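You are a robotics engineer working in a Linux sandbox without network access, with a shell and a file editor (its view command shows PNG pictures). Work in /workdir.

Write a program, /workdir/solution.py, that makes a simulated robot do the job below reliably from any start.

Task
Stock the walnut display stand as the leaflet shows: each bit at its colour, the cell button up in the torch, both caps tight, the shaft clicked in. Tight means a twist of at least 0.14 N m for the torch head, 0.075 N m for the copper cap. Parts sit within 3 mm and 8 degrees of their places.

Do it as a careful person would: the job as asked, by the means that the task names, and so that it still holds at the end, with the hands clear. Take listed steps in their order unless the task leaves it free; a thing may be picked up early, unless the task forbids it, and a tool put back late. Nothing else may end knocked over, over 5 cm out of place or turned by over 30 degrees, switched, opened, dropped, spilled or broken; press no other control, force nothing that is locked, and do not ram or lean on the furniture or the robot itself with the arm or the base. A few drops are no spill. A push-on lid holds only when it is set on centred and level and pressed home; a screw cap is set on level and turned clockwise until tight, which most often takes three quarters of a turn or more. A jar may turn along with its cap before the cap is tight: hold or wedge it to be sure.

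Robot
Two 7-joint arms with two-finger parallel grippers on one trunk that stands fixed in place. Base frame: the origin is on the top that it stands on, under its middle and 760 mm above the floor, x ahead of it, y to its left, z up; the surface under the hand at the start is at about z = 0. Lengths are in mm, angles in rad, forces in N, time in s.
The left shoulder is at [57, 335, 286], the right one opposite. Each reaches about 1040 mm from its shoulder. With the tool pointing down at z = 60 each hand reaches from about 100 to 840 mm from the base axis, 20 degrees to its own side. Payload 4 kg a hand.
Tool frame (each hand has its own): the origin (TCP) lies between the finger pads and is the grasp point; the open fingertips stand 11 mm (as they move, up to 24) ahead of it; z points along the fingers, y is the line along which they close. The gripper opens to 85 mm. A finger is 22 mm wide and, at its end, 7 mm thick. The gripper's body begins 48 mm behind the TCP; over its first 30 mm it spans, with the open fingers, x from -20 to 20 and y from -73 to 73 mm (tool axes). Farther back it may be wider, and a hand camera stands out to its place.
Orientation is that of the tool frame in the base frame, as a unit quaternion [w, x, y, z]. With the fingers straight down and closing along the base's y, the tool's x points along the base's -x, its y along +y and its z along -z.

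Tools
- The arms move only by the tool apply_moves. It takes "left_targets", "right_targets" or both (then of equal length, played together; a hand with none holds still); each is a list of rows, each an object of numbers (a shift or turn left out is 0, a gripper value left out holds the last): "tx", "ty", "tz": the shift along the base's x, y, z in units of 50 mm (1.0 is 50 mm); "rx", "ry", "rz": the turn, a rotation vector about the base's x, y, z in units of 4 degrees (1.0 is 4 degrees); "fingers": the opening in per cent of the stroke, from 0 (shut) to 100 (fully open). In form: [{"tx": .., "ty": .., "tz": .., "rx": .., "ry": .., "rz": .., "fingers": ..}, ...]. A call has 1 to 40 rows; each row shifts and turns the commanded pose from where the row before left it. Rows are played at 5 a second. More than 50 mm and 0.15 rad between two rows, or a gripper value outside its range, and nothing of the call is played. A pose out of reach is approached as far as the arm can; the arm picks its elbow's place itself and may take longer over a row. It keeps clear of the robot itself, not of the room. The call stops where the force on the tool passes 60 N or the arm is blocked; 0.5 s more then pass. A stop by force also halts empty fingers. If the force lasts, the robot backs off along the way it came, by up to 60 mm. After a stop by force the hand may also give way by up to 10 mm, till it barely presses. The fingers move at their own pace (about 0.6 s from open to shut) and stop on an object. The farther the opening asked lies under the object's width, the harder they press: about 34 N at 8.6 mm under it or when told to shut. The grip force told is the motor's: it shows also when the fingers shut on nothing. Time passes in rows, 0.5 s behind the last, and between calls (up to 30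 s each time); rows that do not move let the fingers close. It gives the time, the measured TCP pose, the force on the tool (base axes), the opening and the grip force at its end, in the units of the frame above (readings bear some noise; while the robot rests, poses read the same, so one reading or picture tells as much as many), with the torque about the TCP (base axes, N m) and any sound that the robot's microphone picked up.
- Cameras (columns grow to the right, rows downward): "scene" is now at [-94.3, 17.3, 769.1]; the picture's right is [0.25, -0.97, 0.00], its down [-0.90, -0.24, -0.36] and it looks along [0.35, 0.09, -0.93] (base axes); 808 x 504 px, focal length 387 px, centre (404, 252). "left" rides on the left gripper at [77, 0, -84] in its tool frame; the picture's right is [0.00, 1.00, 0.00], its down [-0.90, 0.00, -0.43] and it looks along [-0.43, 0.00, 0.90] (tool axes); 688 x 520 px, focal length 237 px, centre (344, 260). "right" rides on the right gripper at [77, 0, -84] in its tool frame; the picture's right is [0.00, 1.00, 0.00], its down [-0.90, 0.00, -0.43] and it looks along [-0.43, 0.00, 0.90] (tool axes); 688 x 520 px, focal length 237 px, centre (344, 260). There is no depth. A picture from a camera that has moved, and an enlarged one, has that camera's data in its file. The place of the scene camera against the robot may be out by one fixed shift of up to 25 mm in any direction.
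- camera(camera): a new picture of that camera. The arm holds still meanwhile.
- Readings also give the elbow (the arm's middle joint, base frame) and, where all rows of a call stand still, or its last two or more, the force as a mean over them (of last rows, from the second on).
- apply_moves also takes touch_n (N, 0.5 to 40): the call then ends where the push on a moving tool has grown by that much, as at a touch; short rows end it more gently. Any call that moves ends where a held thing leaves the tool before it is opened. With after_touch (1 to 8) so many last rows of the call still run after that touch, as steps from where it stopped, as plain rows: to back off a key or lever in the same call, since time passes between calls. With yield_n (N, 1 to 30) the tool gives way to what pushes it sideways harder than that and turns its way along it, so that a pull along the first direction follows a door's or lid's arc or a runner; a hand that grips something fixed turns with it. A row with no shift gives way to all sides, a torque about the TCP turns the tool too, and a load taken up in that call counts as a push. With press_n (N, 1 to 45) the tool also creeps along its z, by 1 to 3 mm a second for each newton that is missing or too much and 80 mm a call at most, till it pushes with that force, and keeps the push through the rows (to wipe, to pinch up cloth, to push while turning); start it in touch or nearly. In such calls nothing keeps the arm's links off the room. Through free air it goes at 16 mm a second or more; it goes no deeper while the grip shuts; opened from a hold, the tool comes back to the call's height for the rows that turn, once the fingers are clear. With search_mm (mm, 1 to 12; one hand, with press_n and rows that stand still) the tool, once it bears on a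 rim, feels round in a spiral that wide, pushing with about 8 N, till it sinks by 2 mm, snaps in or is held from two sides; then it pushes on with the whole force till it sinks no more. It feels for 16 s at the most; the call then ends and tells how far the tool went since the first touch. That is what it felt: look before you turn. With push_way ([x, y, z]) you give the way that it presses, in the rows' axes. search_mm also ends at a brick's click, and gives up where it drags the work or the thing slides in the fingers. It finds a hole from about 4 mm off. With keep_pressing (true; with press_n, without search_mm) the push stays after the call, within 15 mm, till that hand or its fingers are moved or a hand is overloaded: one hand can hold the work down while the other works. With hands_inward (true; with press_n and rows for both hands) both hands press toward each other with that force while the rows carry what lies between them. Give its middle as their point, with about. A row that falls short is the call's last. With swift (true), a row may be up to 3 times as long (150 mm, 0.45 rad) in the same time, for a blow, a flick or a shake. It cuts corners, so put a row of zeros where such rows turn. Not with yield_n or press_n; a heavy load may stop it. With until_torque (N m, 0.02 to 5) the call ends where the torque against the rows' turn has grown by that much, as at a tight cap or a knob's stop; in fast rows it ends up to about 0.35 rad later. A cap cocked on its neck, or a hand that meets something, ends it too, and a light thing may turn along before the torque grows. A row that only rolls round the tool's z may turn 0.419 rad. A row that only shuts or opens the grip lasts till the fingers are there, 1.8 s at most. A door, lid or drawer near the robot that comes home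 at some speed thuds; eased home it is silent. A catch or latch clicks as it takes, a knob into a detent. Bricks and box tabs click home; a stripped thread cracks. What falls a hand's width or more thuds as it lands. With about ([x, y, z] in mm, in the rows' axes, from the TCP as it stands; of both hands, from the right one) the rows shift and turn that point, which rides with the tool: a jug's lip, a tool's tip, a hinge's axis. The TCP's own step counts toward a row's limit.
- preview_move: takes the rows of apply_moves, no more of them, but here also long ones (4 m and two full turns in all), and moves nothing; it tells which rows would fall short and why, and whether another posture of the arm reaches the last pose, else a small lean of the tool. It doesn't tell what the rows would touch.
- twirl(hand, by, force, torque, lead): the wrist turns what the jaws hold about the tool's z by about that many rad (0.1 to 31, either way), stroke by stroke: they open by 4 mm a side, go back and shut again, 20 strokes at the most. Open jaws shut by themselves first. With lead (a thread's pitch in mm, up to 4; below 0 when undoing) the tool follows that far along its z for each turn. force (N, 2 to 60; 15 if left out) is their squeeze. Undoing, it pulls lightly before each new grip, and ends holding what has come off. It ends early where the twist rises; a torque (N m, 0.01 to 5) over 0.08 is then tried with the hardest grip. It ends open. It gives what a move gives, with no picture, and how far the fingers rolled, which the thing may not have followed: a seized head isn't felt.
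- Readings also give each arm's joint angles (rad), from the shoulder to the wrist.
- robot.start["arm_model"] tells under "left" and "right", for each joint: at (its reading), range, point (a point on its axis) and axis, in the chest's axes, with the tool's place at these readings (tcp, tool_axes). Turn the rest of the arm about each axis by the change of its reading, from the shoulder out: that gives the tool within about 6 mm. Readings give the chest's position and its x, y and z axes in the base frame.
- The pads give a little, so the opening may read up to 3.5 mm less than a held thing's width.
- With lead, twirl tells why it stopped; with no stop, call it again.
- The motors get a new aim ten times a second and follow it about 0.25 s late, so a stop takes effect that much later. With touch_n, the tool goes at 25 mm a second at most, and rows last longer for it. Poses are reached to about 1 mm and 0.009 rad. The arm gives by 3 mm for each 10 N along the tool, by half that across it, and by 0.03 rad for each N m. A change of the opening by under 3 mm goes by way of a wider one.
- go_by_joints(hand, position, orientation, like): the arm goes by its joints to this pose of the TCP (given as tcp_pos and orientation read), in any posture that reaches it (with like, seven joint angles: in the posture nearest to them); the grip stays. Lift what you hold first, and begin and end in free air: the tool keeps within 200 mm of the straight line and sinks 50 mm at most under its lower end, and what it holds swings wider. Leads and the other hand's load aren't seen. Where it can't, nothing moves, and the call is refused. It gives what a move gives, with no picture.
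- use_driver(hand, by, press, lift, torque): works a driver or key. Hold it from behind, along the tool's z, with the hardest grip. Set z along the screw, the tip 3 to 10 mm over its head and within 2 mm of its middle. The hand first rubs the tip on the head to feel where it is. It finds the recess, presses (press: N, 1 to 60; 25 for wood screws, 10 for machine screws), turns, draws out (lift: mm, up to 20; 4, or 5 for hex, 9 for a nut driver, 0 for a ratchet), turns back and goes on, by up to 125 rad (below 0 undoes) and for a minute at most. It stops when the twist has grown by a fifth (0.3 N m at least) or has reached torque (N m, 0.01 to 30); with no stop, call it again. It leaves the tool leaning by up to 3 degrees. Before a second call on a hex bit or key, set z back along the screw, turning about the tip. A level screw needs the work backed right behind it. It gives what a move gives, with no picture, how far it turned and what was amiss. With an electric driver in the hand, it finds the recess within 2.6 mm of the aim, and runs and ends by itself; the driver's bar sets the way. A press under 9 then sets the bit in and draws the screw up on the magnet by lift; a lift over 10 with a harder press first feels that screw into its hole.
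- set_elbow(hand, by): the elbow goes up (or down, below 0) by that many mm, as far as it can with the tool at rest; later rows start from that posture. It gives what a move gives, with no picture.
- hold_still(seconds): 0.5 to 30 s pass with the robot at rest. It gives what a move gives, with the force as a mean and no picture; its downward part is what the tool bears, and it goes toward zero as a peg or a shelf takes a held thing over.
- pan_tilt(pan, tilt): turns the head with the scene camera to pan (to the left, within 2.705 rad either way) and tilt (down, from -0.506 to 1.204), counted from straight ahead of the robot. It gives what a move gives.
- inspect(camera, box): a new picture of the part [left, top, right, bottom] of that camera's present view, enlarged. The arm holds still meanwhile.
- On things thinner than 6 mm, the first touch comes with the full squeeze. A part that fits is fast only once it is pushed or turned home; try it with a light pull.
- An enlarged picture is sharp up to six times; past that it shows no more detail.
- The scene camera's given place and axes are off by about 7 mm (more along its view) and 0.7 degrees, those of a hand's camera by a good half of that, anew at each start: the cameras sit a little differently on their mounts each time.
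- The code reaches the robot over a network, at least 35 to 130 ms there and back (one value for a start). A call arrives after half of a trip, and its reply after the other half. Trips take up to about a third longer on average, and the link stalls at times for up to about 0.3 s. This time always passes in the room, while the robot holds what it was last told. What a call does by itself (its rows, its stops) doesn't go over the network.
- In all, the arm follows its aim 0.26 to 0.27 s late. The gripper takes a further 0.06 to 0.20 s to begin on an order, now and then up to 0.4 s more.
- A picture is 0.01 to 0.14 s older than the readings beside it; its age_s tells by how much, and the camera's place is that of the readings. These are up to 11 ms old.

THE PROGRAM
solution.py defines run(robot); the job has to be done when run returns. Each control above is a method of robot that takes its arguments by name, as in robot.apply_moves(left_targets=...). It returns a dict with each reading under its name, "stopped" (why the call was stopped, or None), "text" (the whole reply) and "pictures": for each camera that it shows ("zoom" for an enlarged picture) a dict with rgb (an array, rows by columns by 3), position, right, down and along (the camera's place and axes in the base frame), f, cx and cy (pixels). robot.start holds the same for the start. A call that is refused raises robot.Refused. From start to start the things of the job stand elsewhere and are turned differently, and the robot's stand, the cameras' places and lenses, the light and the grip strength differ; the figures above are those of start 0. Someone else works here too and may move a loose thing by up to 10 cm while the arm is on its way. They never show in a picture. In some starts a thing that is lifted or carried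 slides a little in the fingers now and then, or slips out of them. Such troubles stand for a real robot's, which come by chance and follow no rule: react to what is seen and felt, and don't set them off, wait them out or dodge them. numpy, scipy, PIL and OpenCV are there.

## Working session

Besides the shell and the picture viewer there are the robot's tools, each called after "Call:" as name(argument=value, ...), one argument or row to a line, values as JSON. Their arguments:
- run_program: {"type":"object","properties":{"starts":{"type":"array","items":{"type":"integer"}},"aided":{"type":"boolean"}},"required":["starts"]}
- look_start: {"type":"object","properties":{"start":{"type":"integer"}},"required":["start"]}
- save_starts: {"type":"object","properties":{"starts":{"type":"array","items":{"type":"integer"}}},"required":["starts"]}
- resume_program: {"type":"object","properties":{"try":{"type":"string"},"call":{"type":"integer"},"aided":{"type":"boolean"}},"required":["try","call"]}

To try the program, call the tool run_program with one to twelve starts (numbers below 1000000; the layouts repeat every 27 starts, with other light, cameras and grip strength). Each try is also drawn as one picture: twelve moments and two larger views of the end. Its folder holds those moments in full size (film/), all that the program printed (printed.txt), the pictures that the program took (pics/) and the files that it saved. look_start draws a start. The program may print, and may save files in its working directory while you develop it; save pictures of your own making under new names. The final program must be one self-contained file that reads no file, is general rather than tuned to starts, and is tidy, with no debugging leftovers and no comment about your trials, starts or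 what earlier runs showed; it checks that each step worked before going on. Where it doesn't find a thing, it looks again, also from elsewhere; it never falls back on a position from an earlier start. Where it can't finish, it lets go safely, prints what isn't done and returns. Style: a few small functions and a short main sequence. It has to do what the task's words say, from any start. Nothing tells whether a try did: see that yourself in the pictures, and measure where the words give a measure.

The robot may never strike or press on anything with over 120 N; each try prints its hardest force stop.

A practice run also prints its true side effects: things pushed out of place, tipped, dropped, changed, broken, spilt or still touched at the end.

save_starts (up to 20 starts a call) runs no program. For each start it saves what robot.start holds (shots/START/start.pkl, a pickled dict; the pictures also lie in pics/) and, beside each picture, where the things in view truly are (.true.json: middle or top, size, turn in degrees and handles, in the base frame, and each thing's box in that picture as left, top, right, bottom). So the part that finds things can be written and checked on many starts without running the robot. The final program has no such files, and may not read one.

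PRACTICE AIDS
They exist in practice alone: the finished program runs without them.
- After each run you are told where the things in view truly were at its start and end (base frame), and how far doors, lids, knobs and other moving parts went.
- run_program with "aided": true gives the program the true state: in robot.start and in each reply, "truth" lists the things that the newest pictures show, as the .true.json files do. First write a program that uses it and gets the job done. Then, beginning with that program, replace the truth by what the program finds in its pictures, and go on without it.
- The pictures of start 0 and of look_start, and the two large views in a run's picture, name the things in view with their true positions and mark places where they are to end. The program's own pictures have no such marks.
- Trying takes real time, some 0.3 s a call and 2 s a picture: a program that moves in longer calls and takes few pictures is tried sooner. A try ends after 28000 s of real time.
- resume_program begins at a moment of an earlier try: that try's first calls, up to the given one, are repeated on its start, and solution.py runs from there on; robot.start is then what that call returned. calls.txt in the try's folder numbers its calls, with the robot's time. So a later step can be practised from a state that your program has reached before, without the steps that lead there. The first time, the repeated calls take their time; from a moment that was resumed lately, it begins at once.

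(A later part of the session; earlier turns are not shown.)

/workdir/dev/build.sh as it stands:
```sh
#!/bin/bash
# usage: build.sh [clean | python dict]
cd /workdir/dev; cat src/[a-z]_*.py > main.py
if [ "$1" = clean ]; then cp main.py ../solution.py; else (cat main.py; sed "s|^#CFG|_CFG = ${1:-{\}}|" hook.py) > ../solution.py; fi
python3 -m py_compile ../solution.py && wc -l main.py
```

View /tmp/o.png

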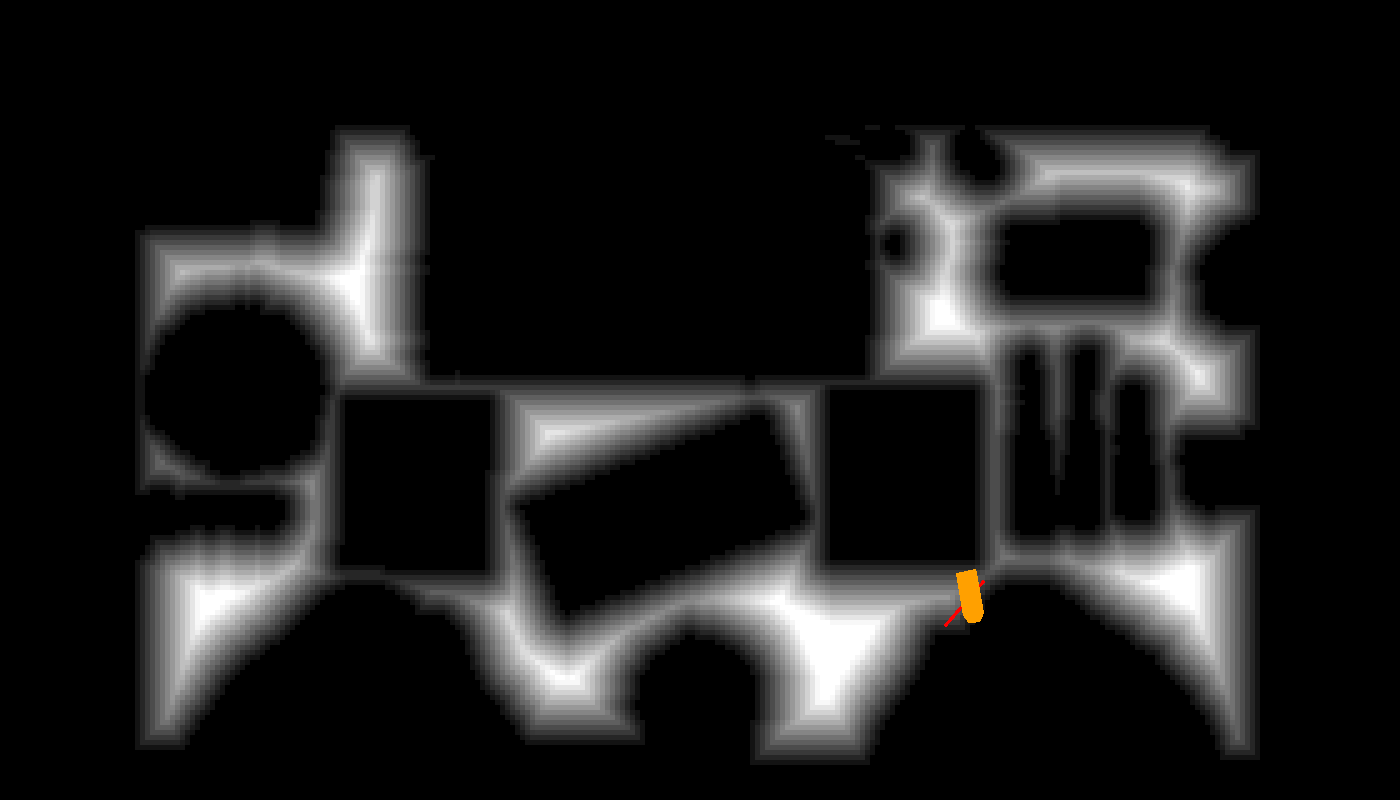

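```bash
cd /workdir/dev; cp -r src bak/src025; wc -l src/*; cat t47.py; cat t4.py
```

```text
   440 src/a_model.py
   622 src/b_vision.py
   197 src/c_motion.py
   241 src/d_plan.py
   573 src/e_job.py
  2073 total
exec(open('rec.py').read())
b=snap('024_start102',91); p=b.parts[2]; t=time.time()
O=b.obstacles(but=p); T=p.pose@min((g for g in grips(p) if O.crowding(p.pose@g.tool,g.span+GAP)<99 and strain(b.hands[1],p.pose@g.tool)<99),key=lambda g:g.cost).tool
print(_p(T),O.crowding(T,29),O.clearance(apply(hover_over(T,20),hand_points(29))))
h,s,e=Planner(b,p).shove(); print(h.side,_p(s),_p(e),time.time()-t)
room=O.room(); im=cv2.resize(np.dstack([np.clip(room*4,0,255)]*3).astype(np.uint8),None,fx=5,fy=5,interpolation=0)
f=lambda q:(int(q[1]+700),int(q[0]+100))
cv2.line(im,f(apply(s,[0,0,24])),f(apply(e,[0,0,24])),(0,0,255),2); cv2.fillConvexPoly(im,cv2.convexHull(np.array([f(c) for c in apply(p.pose,p.corners)])),(0,160,255))
cv2.imwrite('/tmp/o.png',im[::-1,::-1])
# offline planning check on all true layouts
import sys,pickle,time
exec(open('/workdir/solution.py').read())
TR=pickle.load(open('truth.pkl','rb'))
NM={'torch barrel':'torch barrel','driver handle':'driver handle','copper capsule':'copper capsule','cell':'purple cell'}
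class R: pass
def setup(n):
    r=R(); r.start=pickle.load(open(f'/workdir/shots/{n}/start.pkl','rb')); b=Bench(r); T=TR[n]; b.clutter=np.zeros(GROUND.shape[:2])
    f=lambda k: pose(*T[k]['centre'][:2],yaw=T[k]['yaw'])
    b.stand.local=f('walnut display stand'); b.trays[0].local=f('brass compass')@pose(34,56); b.trays[1].local=f('bit rail')@pose(0,63)
    b.leaflet.local=pose(*(np.round((b.trays[0].local[:2,3]+[107,255]-[30,0])/50)*50+[30,0]),yaw=-90)
    for p in b.parts[:4]:
        t=T[NM[p.name]]
        if t['tilt']>30: p.put(None,pose(*t['centre'][:2],p.size[1]/2,t['yaw']+90,90)@pose(yaw=90,z=-p.size[2]/2))
        elif t['foot_top_z'][0]==5: p.parent,p.local=p.tray,pose(*p.nest)
        else: p.put(None,f(NM[p.name]))
    return b
make_room=lambda b,h: None
Hand.can_reach=lambda s,t: True
def chain(b,p):
    o=''
    for k in range(5):
        try: pl=plan_move(b,p)
        except Mishap: pl=None
        if pl is None: o+="NONE"; break
        L=[np.arccos(-(e@pl.grip.tool)[2,2])/DEG for e in (p.pose,pl.goal.pose)]
        o+=f"{pl.hand.side[0]}{L[0]:.0f}"+(f"/{L[1]:.0f}" if abs(L[0]-L[1])>1 else '')+(f'[{pl.cost:.0f}]' if pl.cost>12 else '')+('d' if pl.goal.cost==8 else '')
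        for h in b.hands: h.parked=h is not pl.hand
        pl.hand.reply={**pl.hand.reply,pl.hand.side+'_joint angles':posture(pl.hand.sign,pl.goal.pose@pl.grip.tool)}
        p.parent,p.local=pl.goal.parent,pl.goal.local
        if p.parent is p.holder: return o
        o+='>'+('nest' if p.parent else f'{p.middle[:2].round().astype(int)}u{p.upset(p.pose[2])}')+'>'
    p.parent,p.local=p.holder,pose(*p.seat); return o
if __name__=='__main__':
  for n in map(int,sys.argv[1:]):
    b=setup(n); t=time.time()
    _print(n,' '.join(chain(b,p) for p in b.parts),round(time.time()-t))
```

```bash
cd /workdir/dev; cat src/d_plan.py
```

```text
# ---------------------------------------------------------------- choosing a grasp

LEANS = 0, 15, -15, 28, -28, 42, -42, 56    # of the tool, for a part that stays the same way up
TIPPING_LEANS = 25, 35, 45, 55, 65          # for one that is turned a quarter over on its way
WIDEST = 78                                 # that the fingers can take


@dataclass
class Goal:
    """Where a part is to rest: on what (None for the table) and in which pose on it."""
    parent: Thing
    local: np.ndarray
    depth: float = 0    # how far it is put in
    drop: float = 0     # how much farther it slides in when let go
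    cost: float = 0

    @property
    def pose(self):
        """The part's pose when it is let go."""
        return raised(self.local if self.parent is None else self.parent.pose @ self.local, self.drop)


@dataclass
class Grip:
    tool: np.ndarray    # the tool's pose on the part
    span: float         # the part's width between the pads
    up: np.ndarray      # the part's own direction that is up when it is put down
    cost: float


@dataclass
class Plan:
    hand: Hand
    grip: Grip
    goal: Goal
    cost: float


def grip_frames(part):
    """Frames on a part whose z is up as it rests, and along whose y the fingers can close."""
    up = part.pose[2, :3]
    if abs(up[2]) > 0.75:
        return [pose(pitch=0 if up[2] > 0 else 180) @ pose(yaw=360 * k / part.faces) for k in range(part.faces)]
    step = {2: 90, 6: 30, 24: 0.1}[part.faces]
    side = pose(yaw=step * round(np.arctan2(up[1], up[0]) / DEG / step), pitch=90)
    return [side @ pose(yaw=yaw) for yaw in (0, 90, 180, 270)]


def tip_level(corners, reach):
    """Where along an axis the fingertips end: by reach past the part's middle, or just short of its end."""
    low, middle = corners.min(), (corners.min() + corners.max()) / 2
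    return max(low + 0.4 + 0.15 * (middle - low), middle - reach)


def keeping_holds(part, frame, corners):
    """Holds that keep a part the same way up: x and z of the fingertips' middle, lean and cost."""
    touching = corners[corners[:, 1] > corners[:, 1].max() - 0.2]
    holds, offsets, top, middle = part.holds, part.offsets, touching[:, 2].max(), 0
    if part.upset(frame[:3, 2]):
        middle, aside = (corners[:, 0].min() + corners[:, 0].max()) / 2, max(np.ptp(corners[:, 0]) / 4, 7)
        offsets = [by for by in aside * np.array([0, 0.5, -0.5, 1, -1])
                   if touching[:, 0].min() - 8 < middle + by < touching[:, 0].max() + 8]
        holds = [tip_level(corners[:, 2], 9), top - 7]
    for lean, (rank, hold), offset in itertools.product(LEANS, enumerate(holds), offsets):
        sine = np.sin(lean * DEG)
        if hold < top:
            x = middle + offset - sine * min((top - hold) / 3, 10)
            yield x, hold + 11 * abs(sine), lean, 0.7 * rank + abs(offset) / 30


def tipping_holds(part, frame, corners, side):
    """The same for holds that tip a part over till the frame's x, or its opposite, is up."""
    along = side * corners[:, 0]
    touching = along[corners[:, 1] > corners[:, 1].max() - 0.2]
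    for lean in TIPPING_LEANS:
        sine, cosine = np.sin(lean * DEG), np.cos(lean * DEG)
        low = tip_level(corners[:, 2], 22 * sine)
        bite = (corners[:, 2].min() + corners[:, 2].max()) / 2 - low
        holds = [*part.holds, part.depth + 1.5] if side * frame[2, 0] > 0.9 else []
        for hold in [*holds, tip_level(along, 22 * cosine)]:
            covered = hold + 22 * cosine + bite * np.array([-cosine / sine, sine / cosine])
            overlap = min(covered[1], touching.max()) - max(covered[0], touching.min())
            if overlap > -0.5:
                yield side * (hold + 11 * cosine), low + 11 * sine, side * lean, 8 / (overlap + 2)


def grips(part):
    """The ways to hold a part as it rests, the best first."""
    found = []
    for frame in grip_frames(part):
        corners = apply(inv(frame), part.corners)
        span, y = np.ptp(corners[:, 1]), (corners[:, 1].min() + corners[:, 1].max()) / 2
        kinds = [(frame[:3, 2], keeping_holds(part, frame, corners))]
        if part.upset(frame[:3, 2]):
            kinds += [(side * frame[:3, 0], tipping_holds(part, frame, corners, side)) for side in (1, -1)]
        for up, holds in kinds if span < WIDEST else ():
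            for x, z, lean, cost in holds:
                tool = frame @ pose(x, y, z, pitch=lean) @ DOWN @ pose(z=-fingertip(span))
                leans = np.arccos(np.clip(-np.array([part.pose[2, :3], up]) @ tool[:3, 2], -1, 1)) / DEG
                found.append(Grip(tool, span, up, cost + np.mean((leans / 15) ** 1.5) + span / 20))
    return sorted(found, key=lambda grip: grip.cost)


def strain(hand, tool):
    """0 if the arm takes a pose with ease, more as it gets awkward, and infinite if it cannot."""
    free = min(slack(hand.sign, tool), slack(hand.sign, raised(tool, 90)) + 0.05)
    wrist = apply(tool, [0, 0, -WRIST])
    if free < 0.04 or norm((wrist - SHOULDER * [1, -hand.sign, 1])[:2]) < 150:
        return np.inf
    return 30 * max(0.45 - free, 0) ** 2 + max(-hand.sign * tool[1, 3] - 30, 0) / 60


def blindness(tool, goal):
    """0 if the hand's camera looks well down on a goal, more as its view gets grazing."""
    return 20 * max(0.5 - unit((tool @ LENS - goal.pose)[:3, 3] - [0, 0, goal.depth])[2], 0)


class Planner:
    """Weighs the ways to move one part while all else stays where it is."""

    def __init__(self, bench, part):
        self.bench, self.part, self.obstacles, self.costs = bench, part, bench.obstacles(but=part), {}

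    def cost_at(self, hand, tool, span):
        key = hand.side, round(span), np.round(tool * [30, 30, 30, 1.5]).astype(int).tobytes()
        if key not in self.costs:
            cost = strain(hand, tool)
            self.costs[key] = cost if cost == np.inf else cost + self.obstacles.crowding(tool, span + GAP)
        return self.costs[key] + self.bench.bad_luck(hand, tool)

    def best(self, goals):
        """The easiest way to take the part to one of the goals; None if there is none."""
        best, least, goals = None, np.inf, sorted(goals, key=lambda goal: goal.cost)
        ends = np.reshape([goal.pose for goal in goals], (-1, 4, 4))
        for grip, hand in itertools.product(grips(self.part), self.bench.hands):
            pick, cost = self.part.pose @ grip.tool, grip.cost + hand.parked
            fitting = np.abs(ends[:, 2, 2] - grip.up[2]) < 0.1
            if not fitting.any() or cost + goals[0].cost >= least or self.cost_at(hand, pick, grip.span) == np.inf:
                continue
            wrist = posture(hand.sign, pick)[6]
            cost += self.cost_at(hand, pick, grip.span) + 0.2 * abs(wrist - hand.reading("joint angles")[6])
            for goal, end in zip(itertools.compress(goals, fitting), ends[fitting] @ grip.tool):
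                rolled = 1 - goal.pose[2, :3] @ grip.up
                total = cost + goal.cost + 12 * (rolled > 0.01) + 10 * rolled
                total += self.cost_at(hand, end, grip.span) if total < least else 0
                total += 0.2 * abs(wrist - posture(hand.sign, end)[6]) + blindness(end, goal) if total < least else 0
                if total < least:
                    best, least = Plan(hand, grip, goal, total), total
        return best

    def seats(self):
        """The seat in each way round; failing that, the part may be let go once it is a third in."""
        part = self.part
        ways = [(part.depth, part.drop, 0)] + [(part.depth / 3, part.drop + part.depth * 2 / 3, 8)] * (part.depth > 5)
        return [Goal(part.holder, pose(*part.seat) @ pose(yaw=360 * k / part.turns), *way)
                for way in ways for k in range(part.turns)]

    def rests(self):
        """Poses in which the part could be set down on bare table, or back in its nest."""
        part, room = self.part, self.obstacles.room()
        frames = [frame for frame in grip_frames(part)[:4] if np.ptp(part.corners @ frame[:3, 1]) < WIDEST]
        ups = [frame[:3, axis] * side for frame in frames[:1 if abs(part.pose[2, 2]) > 0.75 else 2]
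               for axis, side in ((2, 1), (0, 1), (0, -1))]
        for up, spot in itertools.product(np.unique(np.round(ups, 5) + 0, axis=0), list(free_spots(room, part))):
            turn = rigid(turn=Rotation.align_vectors([[0, 0, 1]], [up])[0].as_rotvec()) @ rigid(-part.centre)
            corners = apply(turn, part.corners)
            lowest, height = corners[:, 2].min(), np.ptp(corners[:, 2])
            slender = height / min(cv2.minAreaRect(corners[corners[:, 2] < lowest + height / 2, :2].astype("f"))[1])
            for yaw in range(0, 360, 30) if slender < 8.3 and part.upset(up) <= part.upset(part.pose[2]) else ():
                where = pose(*spot, yaw) @ raised(turn, -lowest)
                if map_value(room, apply(where, [*part.corners, part.centre])).min() > 9:
                    yield Goal(None, where, cost=slender ** 2 / 8)
        yield Goal(part.tray, pose(*part.nest), 19 - apply(pose(*part.nest), part.corners)[:, 2].min())

    def detours(self):
        """The rests in each way round, with the cost of going on from them to the seat."""
        part, origin, goals, seats = self.part, (self.part.parent, self.part.local), [], self.seats()
        for rest in list(self.rests()):
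            part.parent, part.local = rest.parent, rest.local
            onward = self.best(seats)
            cost = rest.cost + 4 + (onward.cost if onward else 40 + 20 * part.upset(part.pose[2]))
            goals += [Goal(rest.parent, rest.local @ pose(yaw=yaw), rest.depth, cost=cost)
                      for yaw in range(0, 360, 360 // min(part.faces, part.turns))]
        part.parent, part.local = origin
        return goals

    def shove(self):
        """A hand, and the first and last pose of its shut fingers as they push the part toward more room."""
        corners, room, ways = apply(self.part.pose, self.part.corners), self.obstacles.room(), []
        hull = cv2.convexHull(corners[:, :2].astype(np.float32))[:, 0]
        outline = dotted(sides_of([level(hull, 0)]), 2)[0]
        for heading, length in itertools.product(range(0, 360, 10), (25, 50, 90, 140, 200)):
            way = pose(*self.part.middle[:2], corners[:, 2].min() + 1.5, heading)
            track = apply(way, np.outer(np.linspace(0, length, 20), [1, 0, 0]))
            if map_value(room, track).min() > 0 and 130 < track[-1, 0] < 520:
                along, aside, _ = apply(inv(way), outline).T
                gained = min(map_value(room, outline + length * way[:3, 0]).min(), 40)
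                ways.append((length / 15 - gained, way @ pose(along[np.abs(aside) < 12].min()), length))
        for _, way, length in sorted(ways, key=lambda way: way[0])[:60]:
            options = []
            for hand, yaw, lean in itertools.product(self.bench.hands, range(0, 360, 90), (0, 25, -25)):
                tools = [way @ pose(x, 0, abs(lean) / 5, yaw, lean) @ DOWN @ pose(z=-fingertip(0))
                         for x in np.linspace(-18, length - 10, 4)]
                options.append((sum(self.cost_at(hand, tool, -GAP) for tool in tools), hand, tools[0], tools[-1]))
            cost, *best = min(options, key=lambda option: option[0])
            if cost < 60:
                return best
        return self.bench.lose(self.part, "is where no hand can get at it")


def free_spots(room, part, count=6):
    """Bare places on the table, those at a handy distance from the robot first."""
    merit = np.minimum(room, 60) - np.abs(GROUND[..., 0] - 320) / 8 - norm(GROUND - part.middle, axis=2) / 30
    merit[(room < 25) | (np.abs(GROUND[..., 0] - 330) > 180) | (np.abs(GROUND[..., 1]) > 470)] = -np.inf
    while count and merit.max() > -np.inf:
        spot, count = GROUND[np.unravel_index(merit.argmax(), merit.shape)], count - 1
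        merit[norm(GROUND - spot, axis=2) < 90] = -np.inf
        yield spot


def plan_move(bench, part):
    """The easiest move toward the seat whose two ends the robot says that it can reach, if there is one."""
    planner = Planner(bench, part)
    goals, detours = planner.seats(), None
    for _ in range(15):
        plan = planner.best(goals)
        if detours is None and (plan is None or plan.cost > 22):
            detours = planner.detours()
            goals += detours
            plan = planner.best(goals)
        if plan is None:
            break
        make_room(bench, plan.hand)
        ends = (end @ plan.grip.tool for end in (part.pose, plan.goal.pose))
        beyond = next((tool for tool in ends if not plan.hand.can_reach(tool)), None)
        if beyond is None:
            return plan
        bench.failures.append((plan.hand, beyond, np.inf))
    return None
```

```bash
cd /workdir/dev; ./build.sh "{'maxbad':10}"; (timeout 500 python3 t4.py 21 2>&1 | head -20); cat src/e_job.py
```

```text
2073 main.py
21 r15 l15 r42[37]>[ 240 -470]u1>r55/35[16] r28 r28 r15 l15 l0 l0 r15[14] l28 l28 l28 l28 l28 l15 l0 l15 82
# ---------------------------------------------------------------- what is where

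TOURS = [[(340, 190), (450, 400), (210, 330)],      # x and sideways distance of the hands for overviews
         [(330, 480), (480, 250), (230, 110)]]
SURE = 0.3                                          # support that counts as seeing a thing


class Bench:
    """All that is known about the hands and the things on the table."""

    def __init__(self, robot):
        self.hands = [Hand(robot, "right"), Hand(robot, "left")]
        self.stand, *self.trays = make_boards()
        self.leaflet = make_leaflet()
        self.parts = make_parts(self.stand, *self.trays)
        self.clutter = None                         # while the table is yet to be looked over
        self.first_views, self.first_solids = [], []
        self.failures, self.done = [], []
        for part in self.parts[4:]:
            part.parent, part.local = part.tray, pose(*part.nest)

    def things(self):
        """The things whose place is known."""
        def is_known(thing):
            return not isinstance(thing, Thing) or thing.local is not None and is_known(thing.parent)

        return [thing for thing in [self.stand, *self.trays, self.leaflet, *self.parts] if is_known(thing)]

    def riders(self, board):
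        return [part for part in self.parts if part.parent is board and part.local is not None]

    def obstacles(self, but=None):
        resting = [thing for thing in self.things() if thing is not but and not isinstance(thing.parent, Hand)]
        return Obstacles(solids_of(resting), np.full(GROUND.shape[:2], 125) if self.clutter is None else self.clutter)

    def lose(self, thing, news="is not where it was"):
        if isinstance(thing, Part) and thing in self.things():
            thing.last = thing.middle
        thing.parent = thing.local = self.clutter = None
        raise Mishap(f"the {thing.name} {news}")

    def screen(self):
        """The leaflet's solids, which hide what is behind them."""
        return [] if self.leaflet.local is None else solids_of([self.leaflet])

    def bad_luck(self, hand, tool):
        """The cost of poses like those in or over which the hand has failed before."""
        return sum(cost for other, failed, cost in self.failures if other is hand
                   and norm((tool - failed)[:2, 3]) < 25 and norm((tool - failed)[:3, :3]) < 0.55)


def park(bench, hand):
    if not hand.parked:
        travel(bench, hand, hand.parking)
        hand.parked = True


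def make_room(bench, hand):
    """Parks the other hand."""
    park(bench, next(other for other in bench.hands if other is not hand))


def tour(bench, stations):
    """Takes both hands from station to station high over the table; gives each hand as it arrives."""
    for x, y in stations:
        for hand in sorted(bench.hands, key=lambda hand: hand.sign * hand.measured[1, 3]):
            target = pose(x, y * hand.sign, 390) @ DOWN
            if hand.is_contorted():
                hand.move(raised(hand.aim, max(390 - hand.aim[2, 3], 0)))
                hand.by_joints(target)
            travel(bench, hand, target, 85)
        yield from bench.hands


def overviews(bench, stations):
    return [hand.picture((145, 0, 543, 301)) for hand in tour(bench, stations)]


def enlargements(bench, stations, points):
    """For each point, enlarged pictures of it from those stations that have it in plain view."""
    views = [[] for _ in points]
    for hand in tour(bench, stations) if points else ():
        taken, eye = [], hand.pose @ hand.lens.pose
        for point, own in zip(points, views):
            x, y, z = apply(inv(eye), point)
            sightline = np.linspace(point, eye[:3, 3], 50)
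            is_clear = np.all(floor_under(sightline, bench.screen() + TRUNK) < sightline[:, 2])
            if is_clear and abs(x) < z and -z < y < 0.25 * z and len(own) < 5:
                view = next((view for view in taken if view.shows(point, 160)), None) or hand.look(point, 110)
                taken.append(view)
                own.append(view)
    return views


def close_views(bench, hand):
    """Pictures of the stand from three places, with the wrist turned three ways."""
    x, y = bench.stand.pose[:2, 3]
    make_room(bench, hand)
    views = []
    for wrist, aside in ((2.1, -40), (0, 0), (-2.1, 40), (-1, 0), (1, 40)):
        tools = [pose(max(x, 215), y + aside * hand.sign, 175, yaw) @ pose(30) @ DOWN for yaw in range(0, 360, 10)]
        tool = min(tools, key=lambda tool: abs(posture(hand.sign, tool)[6] - wrist))
        if len(views) < 3 and hand.can_reach(tool):
            travel(bench, hand, tool)
            views.append(hand.picture((165, 40, 523, 311)))
    return views


def calibrate(bench, views):
    """Learns how each camera sits on its hand from pictures of the stand; tells whether that worked."""
    stand = bench.stand
    if not any(find_board([view], stand, lift=10) > 1.3 * SURE for view in views):
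        return False
    rough, matches = raised(stand.pose, -stand.pose[2, 3]), []
    yaws = np.arctan2(rough[1, 0], rough[0, 0]) / DEG + np.arange(-6, 7, 3)
    for view in views + [view for hand in bench.hands for view in close_views(bench, hand)]:
        if find_board([view], stand, yaws=yaws, lift=10) > SURE and norm((stand.pose - rough)[:2, 3]) < 30:
            matches.append(Match(view, stand, [], 3))
    stand.local = rough
    views = [match.view for match in matches]
    if len(views) < 6:
        return False
    unknowns = [(stand, rigid(rough[:3, 3]), (20, 20, 0, 0, 0, 5))]
    unknowns += [(hand.lens, LENS, (5, 5, 5, 0.5, 0.5, 0.5)) for hand in bench.hands]
    adjust([(view, stand) for view in views], unknowns, [], (15, 3, 2, 1.5, 1), matches)
    if min(support([view], [stand], []) for view in views) > 0.8 * SURE:
        return True
    for hand in bench.hands:
        hand.lens.local = LENS
    return False


def find_boards(bench, views):
    """Confirms or finds the stand, the trays and the leaflet; those not seen become unknown."""
    taken = []
    for board in [bench.stand, *bench.trays, bench.leaflet]:
        riders = bench.riders(board)
        yaws = range(-110, -69, 2) if board is bench.leaflet else range(0, 360, 3)
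        score = 0 if board.local is None else slide(views, board, riders, (4, 2), 5, riders) + 0.08
        if score < 1.3 * SURE:
            score, board.local = max((score, board.local), (find_board(views, board, riders, taken, yaws), board.local),
                                     key=lambda fit: fit[0])
        if score < 0.75 * SURE:
            board.local = None
        else:
            taken.append(board)
    for hand in bench.hands if bench.leaflet in taken else ():
        sheet = [apply(bench.leaflet.pose, bench.leaflet.holes[0])]
        paper = np.vstack([view.rgb[view.mask(sheet, -5)] for view in views if view.lens is hand.lens])
        if len(paper) > 2000:
            white = np.percentile(paper, 60, axis=0)
            hand.lens.gains = white.mean() / white


def cues_for(bench, part, views, earlier):
    """Marks in the overviews what has changed since earlier ones, or else what may be the part by its looks."""
    parts = [thing for thing in bench.things() if isinstance(thing, Part)]
    ignored, cues = solids_of(parts) + bench.screen(), []
    holes = [apply(board.pose, hole) for board in bench.things() if board not in parts for hole in board.holes]
    stand = solids_of({bench.stand} & set(bench.things()))
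    for view, before in itertools.zip_longest(views, earlier):
        if before:
            small = [hole for hole in holes if np.ptp(hole, axis=0).max() < 36]
            cues.append(cue(view, novelty(view, before, bench.first_solids), ignored + small))
        elif part.colour:
            cues.append(cue(view, without_long_patches(view, likeness(view, part.colour), part), ignored + stand))
        else:
            cues.append(cue(view, without_long_patches(view, novelty(view), part), ignored + holes))
    return cues


def settle(bench, part):
    """Notes what a part that was found stands in, or that it lies flat if it all but does."""
    for parent, place in part.places(bench.things()):
        off = inv(parent.pose @ place) @ part.pose
        is_there = norm((apply(off, part.centre) - part.centre) / [3, 3, 6]) < 1 and off[2, 2] > 0.98
        if is_there and (part.turns > 1 or part.faces == 24 or off[0, 0] > 0.99):
            part.parent, part.local = parent, place
            return
    up = grip_frames(part)[0][:3, 2]
    if up @ part.pose[2, :3] > np.cos(4 * DEG):
        middle = rigid(part.middle)
        flat = middle @ rigid(turn=np.cross(part.pose[:3, :3] @ up, [0, 0, 1])) @ inv(middle) @ part.pose
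        lowest = apply(flat, part.corners)[:, 2].min()
        floor = min((0, 19, 32), key=lambda z: abs(z - lowest))
        if abs(floor - lowest) < 3.2:
            part.local = raised(flat, floor - lowest)


def leads_for(bench, part, views, cues):
    """The places that deserve a closer look for a part."""
    others = bench.things()
    spots = sightings(cues, part, others)
    for parent, place in part.places(others) if bench.first_views else ():
        part.parent, part.local = parent, place
        if support(views, [part], others) > 0.7 * SURE:
            spots = [part.middle] + [spot for spot in spots if norm(spot - part.middle) > 25]
    part.parent = part.local = None
    return spots


def search(bench, parts, views, earlier, stations, least):
    """Looks closely at the places where the overviews suggest each part; the clearest finds come first."""
    leads, finds, others = [], [], bench.things()
    for part in parts:
        cues = cues_for(bench, part, views, earlier)
        if not bench.first_views and part.tray in others:
            part.parent, part.local = part.tray, pose(*part.nest)
            if outline_scores(cues, part, part.pose[None, :3, :3], part.middle[None], 1.5)[0] > 0.32:
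                continue
            part.parent = part.local = None
        leads += [(part, cues, spot) for spot in leads_for(bench, part, views, cues)]
    for (part, cues, spot), close in zip(leads, enlargements(bench, stations, [spot for *_, spot in leads])):
        if len(close) > 1:
            finds.append((examine(cues, close, part, spot, others) * nearness(part, spot), part, part.pose))
            part.local = None
    for score, part, where in sorted(finds, key=lambda find: -find[0]):
        gaps = [norm(other.middle - apply(where, part.centre)) for other in parts if other.local is not None]
        if score > least and part.local is None and min(gaps, default=99) > 18:
            part.put(None, where)
            settle(bench, part)


def survey(bench, wanted, views=None):
    """Looks over the table, from further stations too, till the boards and the parts wanted are found."""
    bench.clutter = None
    views, stations = views or overviews(bench, TOURS[0]), TOURS[0]
    for attempt in range(0 if bench.first_views else 1, 3):
        if attempt == 2:
            views, stations = views + overviews(bench, TOURS[1]), TOURS[0] + TOURS[1]
        find_boards(bench, views)
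        search(bench, [part for part in wanted if part.local is None], views,
               bench.first_views * (attempt != 1), stations[::-1], (0.4, 0.46, 0.36)[attempt])
        missing = [thing.name for thing in [bench.stand, *bench.trays, bench.leaflet, *wanted] if thing.local is None]
        if not missing:
            break
        print("Not seen so far:", ", ".join(missing))
    bench.clutter = map_clutter(views, bench.things(), bench.screen())


def get_bearings(bench):
    """Calibrates the cameras and finds everything, keeping the first pictures to compare later ones with."""
    for _ in range(3):
        views = overviews(bench, TOURS[0])
        if calibrate(bench, views):
            survey(bench, bench.parts[:4], views)
            bench.first_views = views
            bench.first_solids = solids_of(thing for thing in bench.things() if isinstance(thing, Part))
            return
    raise Mishap("the stand cannot be made out")


def sight(bench, view, thing, least=SURE):
    """Refines the place of a thing from a close picture; tells whether it is there."""
    before, others = thing.local, bench.things()
    if isinstance(thing, Part):
        score = refit([view], thing, others, 2 if thing.parent else 7)
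    else:
        score = slide([view], thing, others, (4, 2, 1), 4, bench.riders(thing) if thing in bench.trays else ())
    if score < SURE:
        thing.local = before
    return score >= least


def look_down(bench, point):
    """A close picture of a point from above."""
    def cost(tool):
        return (strain(hand, tool) + obstacles.crowding(tool, 85) + norm(tool[:3, 3] - point) / 10
                + abs(posture(hand.sign, tool)[6] - hand.reading("joint angles")[6]))

    hand, obstacles = bench.hands[int(point[1] > 0)], bench.obstacles()
    make_room(bench, hand)
    travel(bench, hand, min((pose(point[0] + ahead, point[1], z, yaw) @ DOWN for ahead in (0, 100)
                             for z in (170, 240, 310) for yaw in range(0, 360, 30)), key=cost), 85)
    return hand.look(point, 100)


def reconsider(bench, view, part):
    """Checks in a close picture which way up and round a part is."""
    before = part.parent, part.local
    part.put(None, part.pose)
    if refit_loose(view, part, bench.things()) > 1.3 * SURE:
        settle(bench, part)
    else:
        part.parent, part.local = before


def match_bits(bench, rail):
    """Gives each bit the hole in the rail whose dot has its colour."""
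    view = look_down(bench, rail.middle)
    check_place(bench, view, rail)
    reconsider(bench, view, rail)
    if rail.parent is not rail.holder:
        raise Mishap("the bit rail is the wrong way round")
    dots = np.array([dot_colour(view, rail, x) for x, _ in RAIL_HOLES])
    bits = [part for part in bench.parts if part.holder is rail]
    view = look_down(bench, apply(rail.tray.pose, (0, -3, 30)))
    if not sight(bench, view, rail.tray):
        bench.lose(rail.tray)
    bands = [side_colour(view, bit) for bit in bits]
    seen = [support([view], [bit], bench.things()) for bit in bits]
    misfit = np.abs(np.subtract.outer(dots, bands)) - np.outer(1 - np.abs(dots), seen)
    places = [(bit.nest, bit.parent, bit.local) for bit in bits]
    for bit, dot, k in zip(bits, dots, linear_sum_assignment(misfit)[1]):
        bit.nest, bit.parent, bit.local = places[k]
        bit.colour = (np.angle(dot) / DEG, 20, 0.2) if abs(dot) > 0.5 else None


# ---------------------------------------------------------------- the steps

def hover_over(tool, opening):
    """A pose above a grasp from which the camera sees the part and the fingers are clear of it."""
    lowest = apply(tool, hand_points(round(opening)))[:, 2].min()
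    return raised(tool, max(70, 100 - lowest))


def check_place(bench, view, part):
    """Refines the place of a part, or of what it rides on, from a close picture."""
    if part.parent and not sight(bench, view, part.parent):
        bench.lose(part.parent)
    parent, local, score = part.parent, part.local, support([view], [part], bench.things())
    if parent is None or score < 1.3 * SURE:
        found = refit([view], part, bench.things(), 7) if parent else refit_loose(view, part, bench.things())
        if parent and found < score + 0.08:
            part.local, found = local, score
        if found < 0.9 * SURE:
            bench.lose(part)
    if part.name == "compass" and part.pose[2, 2] > 0.9:
        part.local = part.local @ pose(yaw=needle_turn(view, part))


def shove(bench, part):
    """Pushes a part that the fingers cannot get round to where there is more room."""
    hand, start, end = Planner(bench, part).shove()
    make_room(bench, hand)
    travel(bench, hand, hover_over(start, 0), 0)
    hand.move(start, 5, touch_n=4) or hand.move(end, 5, touch_n=10)
    hand.move(hover_over(hand.aim, 0), 15)
    bench.failures.append((hand, start, 20))
    bench.lose(part, "had to be pushed clear")


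def approach(bench, part):
    """Plans, hovers over the part and looks, till the picture bears out the plan."""
    for _ in range(5):
        plan = plan_move(bench, part) or shove(bench, part)
        hand, assumed, span = plan.hand, part.pose, plan.grip.span
        tool = assumed @ plan.grip.tool
        spare = bench.obstacles().clearance(apply(hover_over(tool, span), hand_points(round(span + GAP))))
        travel(bench, hand, hover_over(tool, span), span + GAP + 2 * max(spare, 0))
        if "fall short" in hand.preview(path(hand.aim, raised(tool, -6))):
            bench.failures.append((hand, tool, 10))
            continue
        check_place(bench, hand.look(part.middle, 110 if part.parent else 25 + part.size.max() / 2), part)
        moved = inv(assumed) @ part.pose
        if norm(moved[:3, 3]) < 5 and norm(turn_of(moved)[:2 if part.faces == part.turns == 24 else 3]) < 10 * DEG:
            return plan
    raise Mishap(f"the {part.name} cannot be got at")


def pick(bench, part, plan):
    """Lowers the fingers round the part, feeling for anything in the way, shuts them and lifts."""
    hand, above, tool, span = plan.hand, plan.hand.aim, part.pose @ plan.grip.tool, plan.grip.span
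    heights, tips = part.heights, apply(tool, hand_points(round(span)))[:, 2].min()
    thin = tips < heights.min() + 1.3
    touched = (hand.play(path(hand.aim, raised(tool, heights.max() + 8 - tips), 5), span + GAP, touch_n=6)
               or hand.move(raised(tool, -1.5 * thin), 2.5 if thin else 5, touch_n=2.5 if thin else 4))
    blocked = hand.pose[2, 3] - tool[2, 3] > (1.8 if touched else 2.6) or not hand.is_at(tool)
    off = (inv(tool) @ hand.pose)[:3, 3] * [0.7, 0, 0.7]
    if not blocked:
        hand.grip(0)
    if blocked or not -4.5 < hand.opening - span < 3.5:
        hand.grip(span + GAP + 4)
        hand.move(raised(hand.aim, above[2, 3] - hand.aim[2, 3]), 15)
        bench.failures.append((hand, tool, 4))
        bench.lose(part, "was missed by the fingers")
    part.parent, part.local = hand, inv(plan.grip.tool @ rigid(off))
    hand.load, hand.span, hand.heard = part, hand.opening, ""
    hand.move(raised(hand.aim, 20), 7)


def take_aim(bench, hand, goal, touching):
    """Looks at the load and the goal together; gives the tool's pose that puts the one in the other."""
    mouth = apply(goal.pose, hand.load.centre)
    mouth[2] = apply(goal.pose, hand.load.corners)[:, 2].min() + goal.depth
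    view = hand.look(mouth + [0, 0, 8], 50) if touching else hand.look(mouth + [0, 0, 18], 100)
    if goal.parent and unit(view.eye[:3, 3] - mouth)[2] > 0.5:
        board = goal.parent.parent or goal.parent
        if not touching and not sight(bench, view, board):
            bench.lose(board)
        if goal.parent is not board:
            sight(bench, view, goal.parent)
    fit_roll(view, hand.load, bench.things())
    if touching:
        fit_swing(view, hand.load)
    return goal.pose @ inv(hand.load.local)


def insert(bench, hand, goal, tool):
    """Lowers the load into its goal. Where it lands on the rim, looks, lifts a little and aims again."""
    part = hand.load
    for aside in 0, 0, 0, 0, 1.3, -1.3, 1.2j, -1.2j, 2.6, -2.6, 3.9, -3.9:  # mostly along the camera's view
        aside *= complex(*unit(((tool @ LENS)[:3, 3] - part.middle)[:2]))
        aimed = pose(aside.real, aside.imag) @ tool
        inside = raised(aimed, max(goal.depth - 3, -2.5))
        if not hand.move(raised(aimed, goal.depth + 3), 5, touch_n=5):
            hand.play(path(hand.aim, inside, 1.2) + path(inside, raised(aimed, -2.5 if goal.drop else -7), 2.5),
                      touch_n=5)
        if hand.pose[2, 3] - tool[2, 3] < goal.depth - 1.4 or not goal.depth:
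            break
        tool = take_aim(bench, hand, goal, True)
    if part.clicks and goal.parent is part.holder:
        hand.move(raised(hand.aim, -8 - goal.depth), 2.5, touch_n=22)
        return "snap" in hand.heard or "click" in hand.heard
    overhang = (part.middle - hand.pose[:3, 3]) * [1, 1, 0]
    if goal.depth and norm(overhang) > 25 and part.size[0] > 100:   # draws its far end off the rim
        aimed = rigid(-2 * unit(overhang)) @ aimed
        hand.move(rigid(-2 * unit(overhang)) @ hand.aim, 1, touch_n=3)
    if goal.depth and hand.pose[2, 3] - tool[2, 3] > 1.2:
        hand.move(raised(aimed, -3.5), 2.5, touch_n=10)
    return hand.pose[2, 3] - tool[2, 3] < (goal.depth / 3 if goal.depth else 5)


def is_caught(hand):
    """Whether a cap has taken its thread: lifted off the rim, it is then still held from the side."""
    lifted = raised(hand.aim, 5.5)
    hand.move(lifted)
    held = hand.move(lifted @ pose(y=6), 2, touch_n=3)
    hand.move(lifted)
    return bool(held)


def set_on(bench, hand, goal, tool):
    """Lowers a cap on its neck. Where it lands on the rim, rubs it lightly round till the thread catches."""
    turns = np.arange(32)
    spiral = np.minimum(1 + turns / 8, 4.5) * np.exp(0.9j * turns)
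    for attempt in range(4):
        hand.move(raised(tool, goal.depth + 3), 5, touch_n=5) or hand.move(raised(tool, -7), 1.2, touch_n=4)
        if attempt:
            pressed = raised(hand.aim, -1.2)
            hand.play([pose(spot.real, spot.imag) @ pressed for spot in spiral] + [pressed])
        if is_caught(hand):
            return bool(hand.move(raised(tool, -7), 2, touch_n=4))
        tool = take_aim(bench, hand, goal, True)
    return False


def let_go(hand):
    """Opens the fingers and draws the hand back."""
    hand.load = None
    hand.grip(hand.span + GAP + 1)
    hand.move(hover_over(hand.aim, hand.span), 15)


def put(bench, hand, goal):
    """Carries the load to a goal, puts it in and lets go."""
    part = hand.load
    lower = set_on if part.torque and goal.parent is part.holder else insert
    for _ in range(2):
        travel(bench, hand, raised(goal.pose @ inv(part.local), goal.depth + SLIDE))
        if lower(bench, hand, goal, take_aim(bench, hand, goal, False)):
            part.parent, part.local = goal.parent, goal.local
            let_go(hand)
            return
        hand.move(raised(hand.aim, 10), 10)
    bench.failures.append((hand, hand.aim, 4))
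    raise Mishap(f"the {part.name} does not go in")


def put_back(bench, hand, origin):
    """Returns the load to where it came from, or else lowers it till it touches something and lets go."""
    part = hand.load
    try:
        put(bench, hand, origin)
    except Mishap:
        if hand.load:
            hand.move(raised(hand.aim, -hand.aim[2, 3]), 5, touch_n=4)
            let_go(hand)
        bench.lose(part, "could not be put back")


def confirm(bench, hand, part):
    """Looks, if need be from two heights, whether a part that was let go is where it should be."""
    for least in 1.1 * SURE, 0.9 * SURE:
        view = hand.look(part.middle, 70)
        if tally([view], [part], bench.things())[1] < 40 or sight(bench, view, part, least):
            return
        hand.move(raised(hand.aim, 50))
    bench.lose(part)


def carry(bench, part):
    """Takes a part one move nearer to its seat; if that fails, back to where it was."""
    plan = approach(bench, part)
    sunk = solids_of([part.parent])[0][:, 2].max() - part.heights.min() if part.parent else 0
    origin = Goal(part.parent, part.local, sunk * (sunk > 1))
    pick(bench, part, plan)
    try:
        put(bench, plan.hand, plan.goal)
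    except Mishap:
        if plan.hand.load:
            put_back(bench, plan.hand, origin)
        raise
    if part.parent:
        confirm(bench, plan.hand, part)


def screw(bench, part):
    """Turns a cap that sits on its neck clockwise till it is tight."""
    obstacles, (span, _, length) = bench.obstacles(but=part), part.size
    grip = pose(z=part.holds[0] + 1) @ DOWN @ pose(z=-fingertip(span))

    def cost(hand, yaw):
        sweep = [part.pose @ pose(yaw=yaw - back) @ grip for back in range(0, 136, 45)]
        wrist = hand.sign * posture(hand.sign, sweep[0])[6]
        return (4 * hand.parked + abs(wrist + 1) + bench.bad_luck(hand, sweep[0])
                + sum(strain(hand, tool) + obstacles.crowding(tool, span + GAP) for tool in sweep))

    hand, yaw = min(itertools.product(bench.hands, range(0, 360, 20)), key=lambda way: cost(*way))
    tool = part.pose @ pose(yaw=yaw) @ grip
    make_room(bench, hand)
    travel(bench, hand, hover_over(tool, span), span + GAP + 4)
    hand.move(raised(tool, length), 20)
    reason = hand.move(tool, 5, touch_n=4)
    for _ in range(4):
        reason = reason or hand.call("twirl", hand=hand.side, by=24, force=15, torque=part.torque, lead=1.5)
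    sunk = tool[2, 3] - hand.measured[2, 3]
    hand.grip(span + GAP + 4)
    hand.move(hover_over(hand.aim, span), 15)
    if "torque asked for" not in (reason or ""):
        bench.failures.append((hand, tool, 4))
        bench.lose(part, "is not tight")
    part.local = raised(part.local, -np.clip(sunk, 0, 4))
    confirm(bench, hand, part)


def stock(bench, part):
    """Gets one part into its place, looking afresh after each mishap."""
    for _ in range(12):
        try:
            if bench.clutter is None or part not in bench.things():
                survey(bench, [part])
                if part in bench.things() and part.parent is None:
                    reconsider(bench, look_down(bench, part.middle), part)
            if not {part, bench.stand} <= set(bench.things()):
                return
            if part.parent is not part.holder:
                carry(bench, part)
            if part.parent is part.holder:
                if part.torque:
                    screw(bench, part)
                if part.name == "bit rail" and part.tray in bench.things():
                    match_bits(bench, part)
                bench.done.append(part)
                return
        except Mishap as mishap:
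            print(f"{part.name}: {mishap}")


def run(robot):
    bench = Bench(robot)
    try:
        get_bearings(bench)
        for part in bench.parts:
            if part.holder is bench.stand or part.holder in bench.done:
                stock(bench, part)
    except Mishap as mishap:
        print(mishap)
    for hand in bench.hands:
        with contextlib.suppress(Mishap):
            park(bench, hand)
    undone = [part.name for part in bench.parts if part not in bench.done]
    print("Not done: " + ", ".join(undone) if undone else "The stand is stocked.")
```

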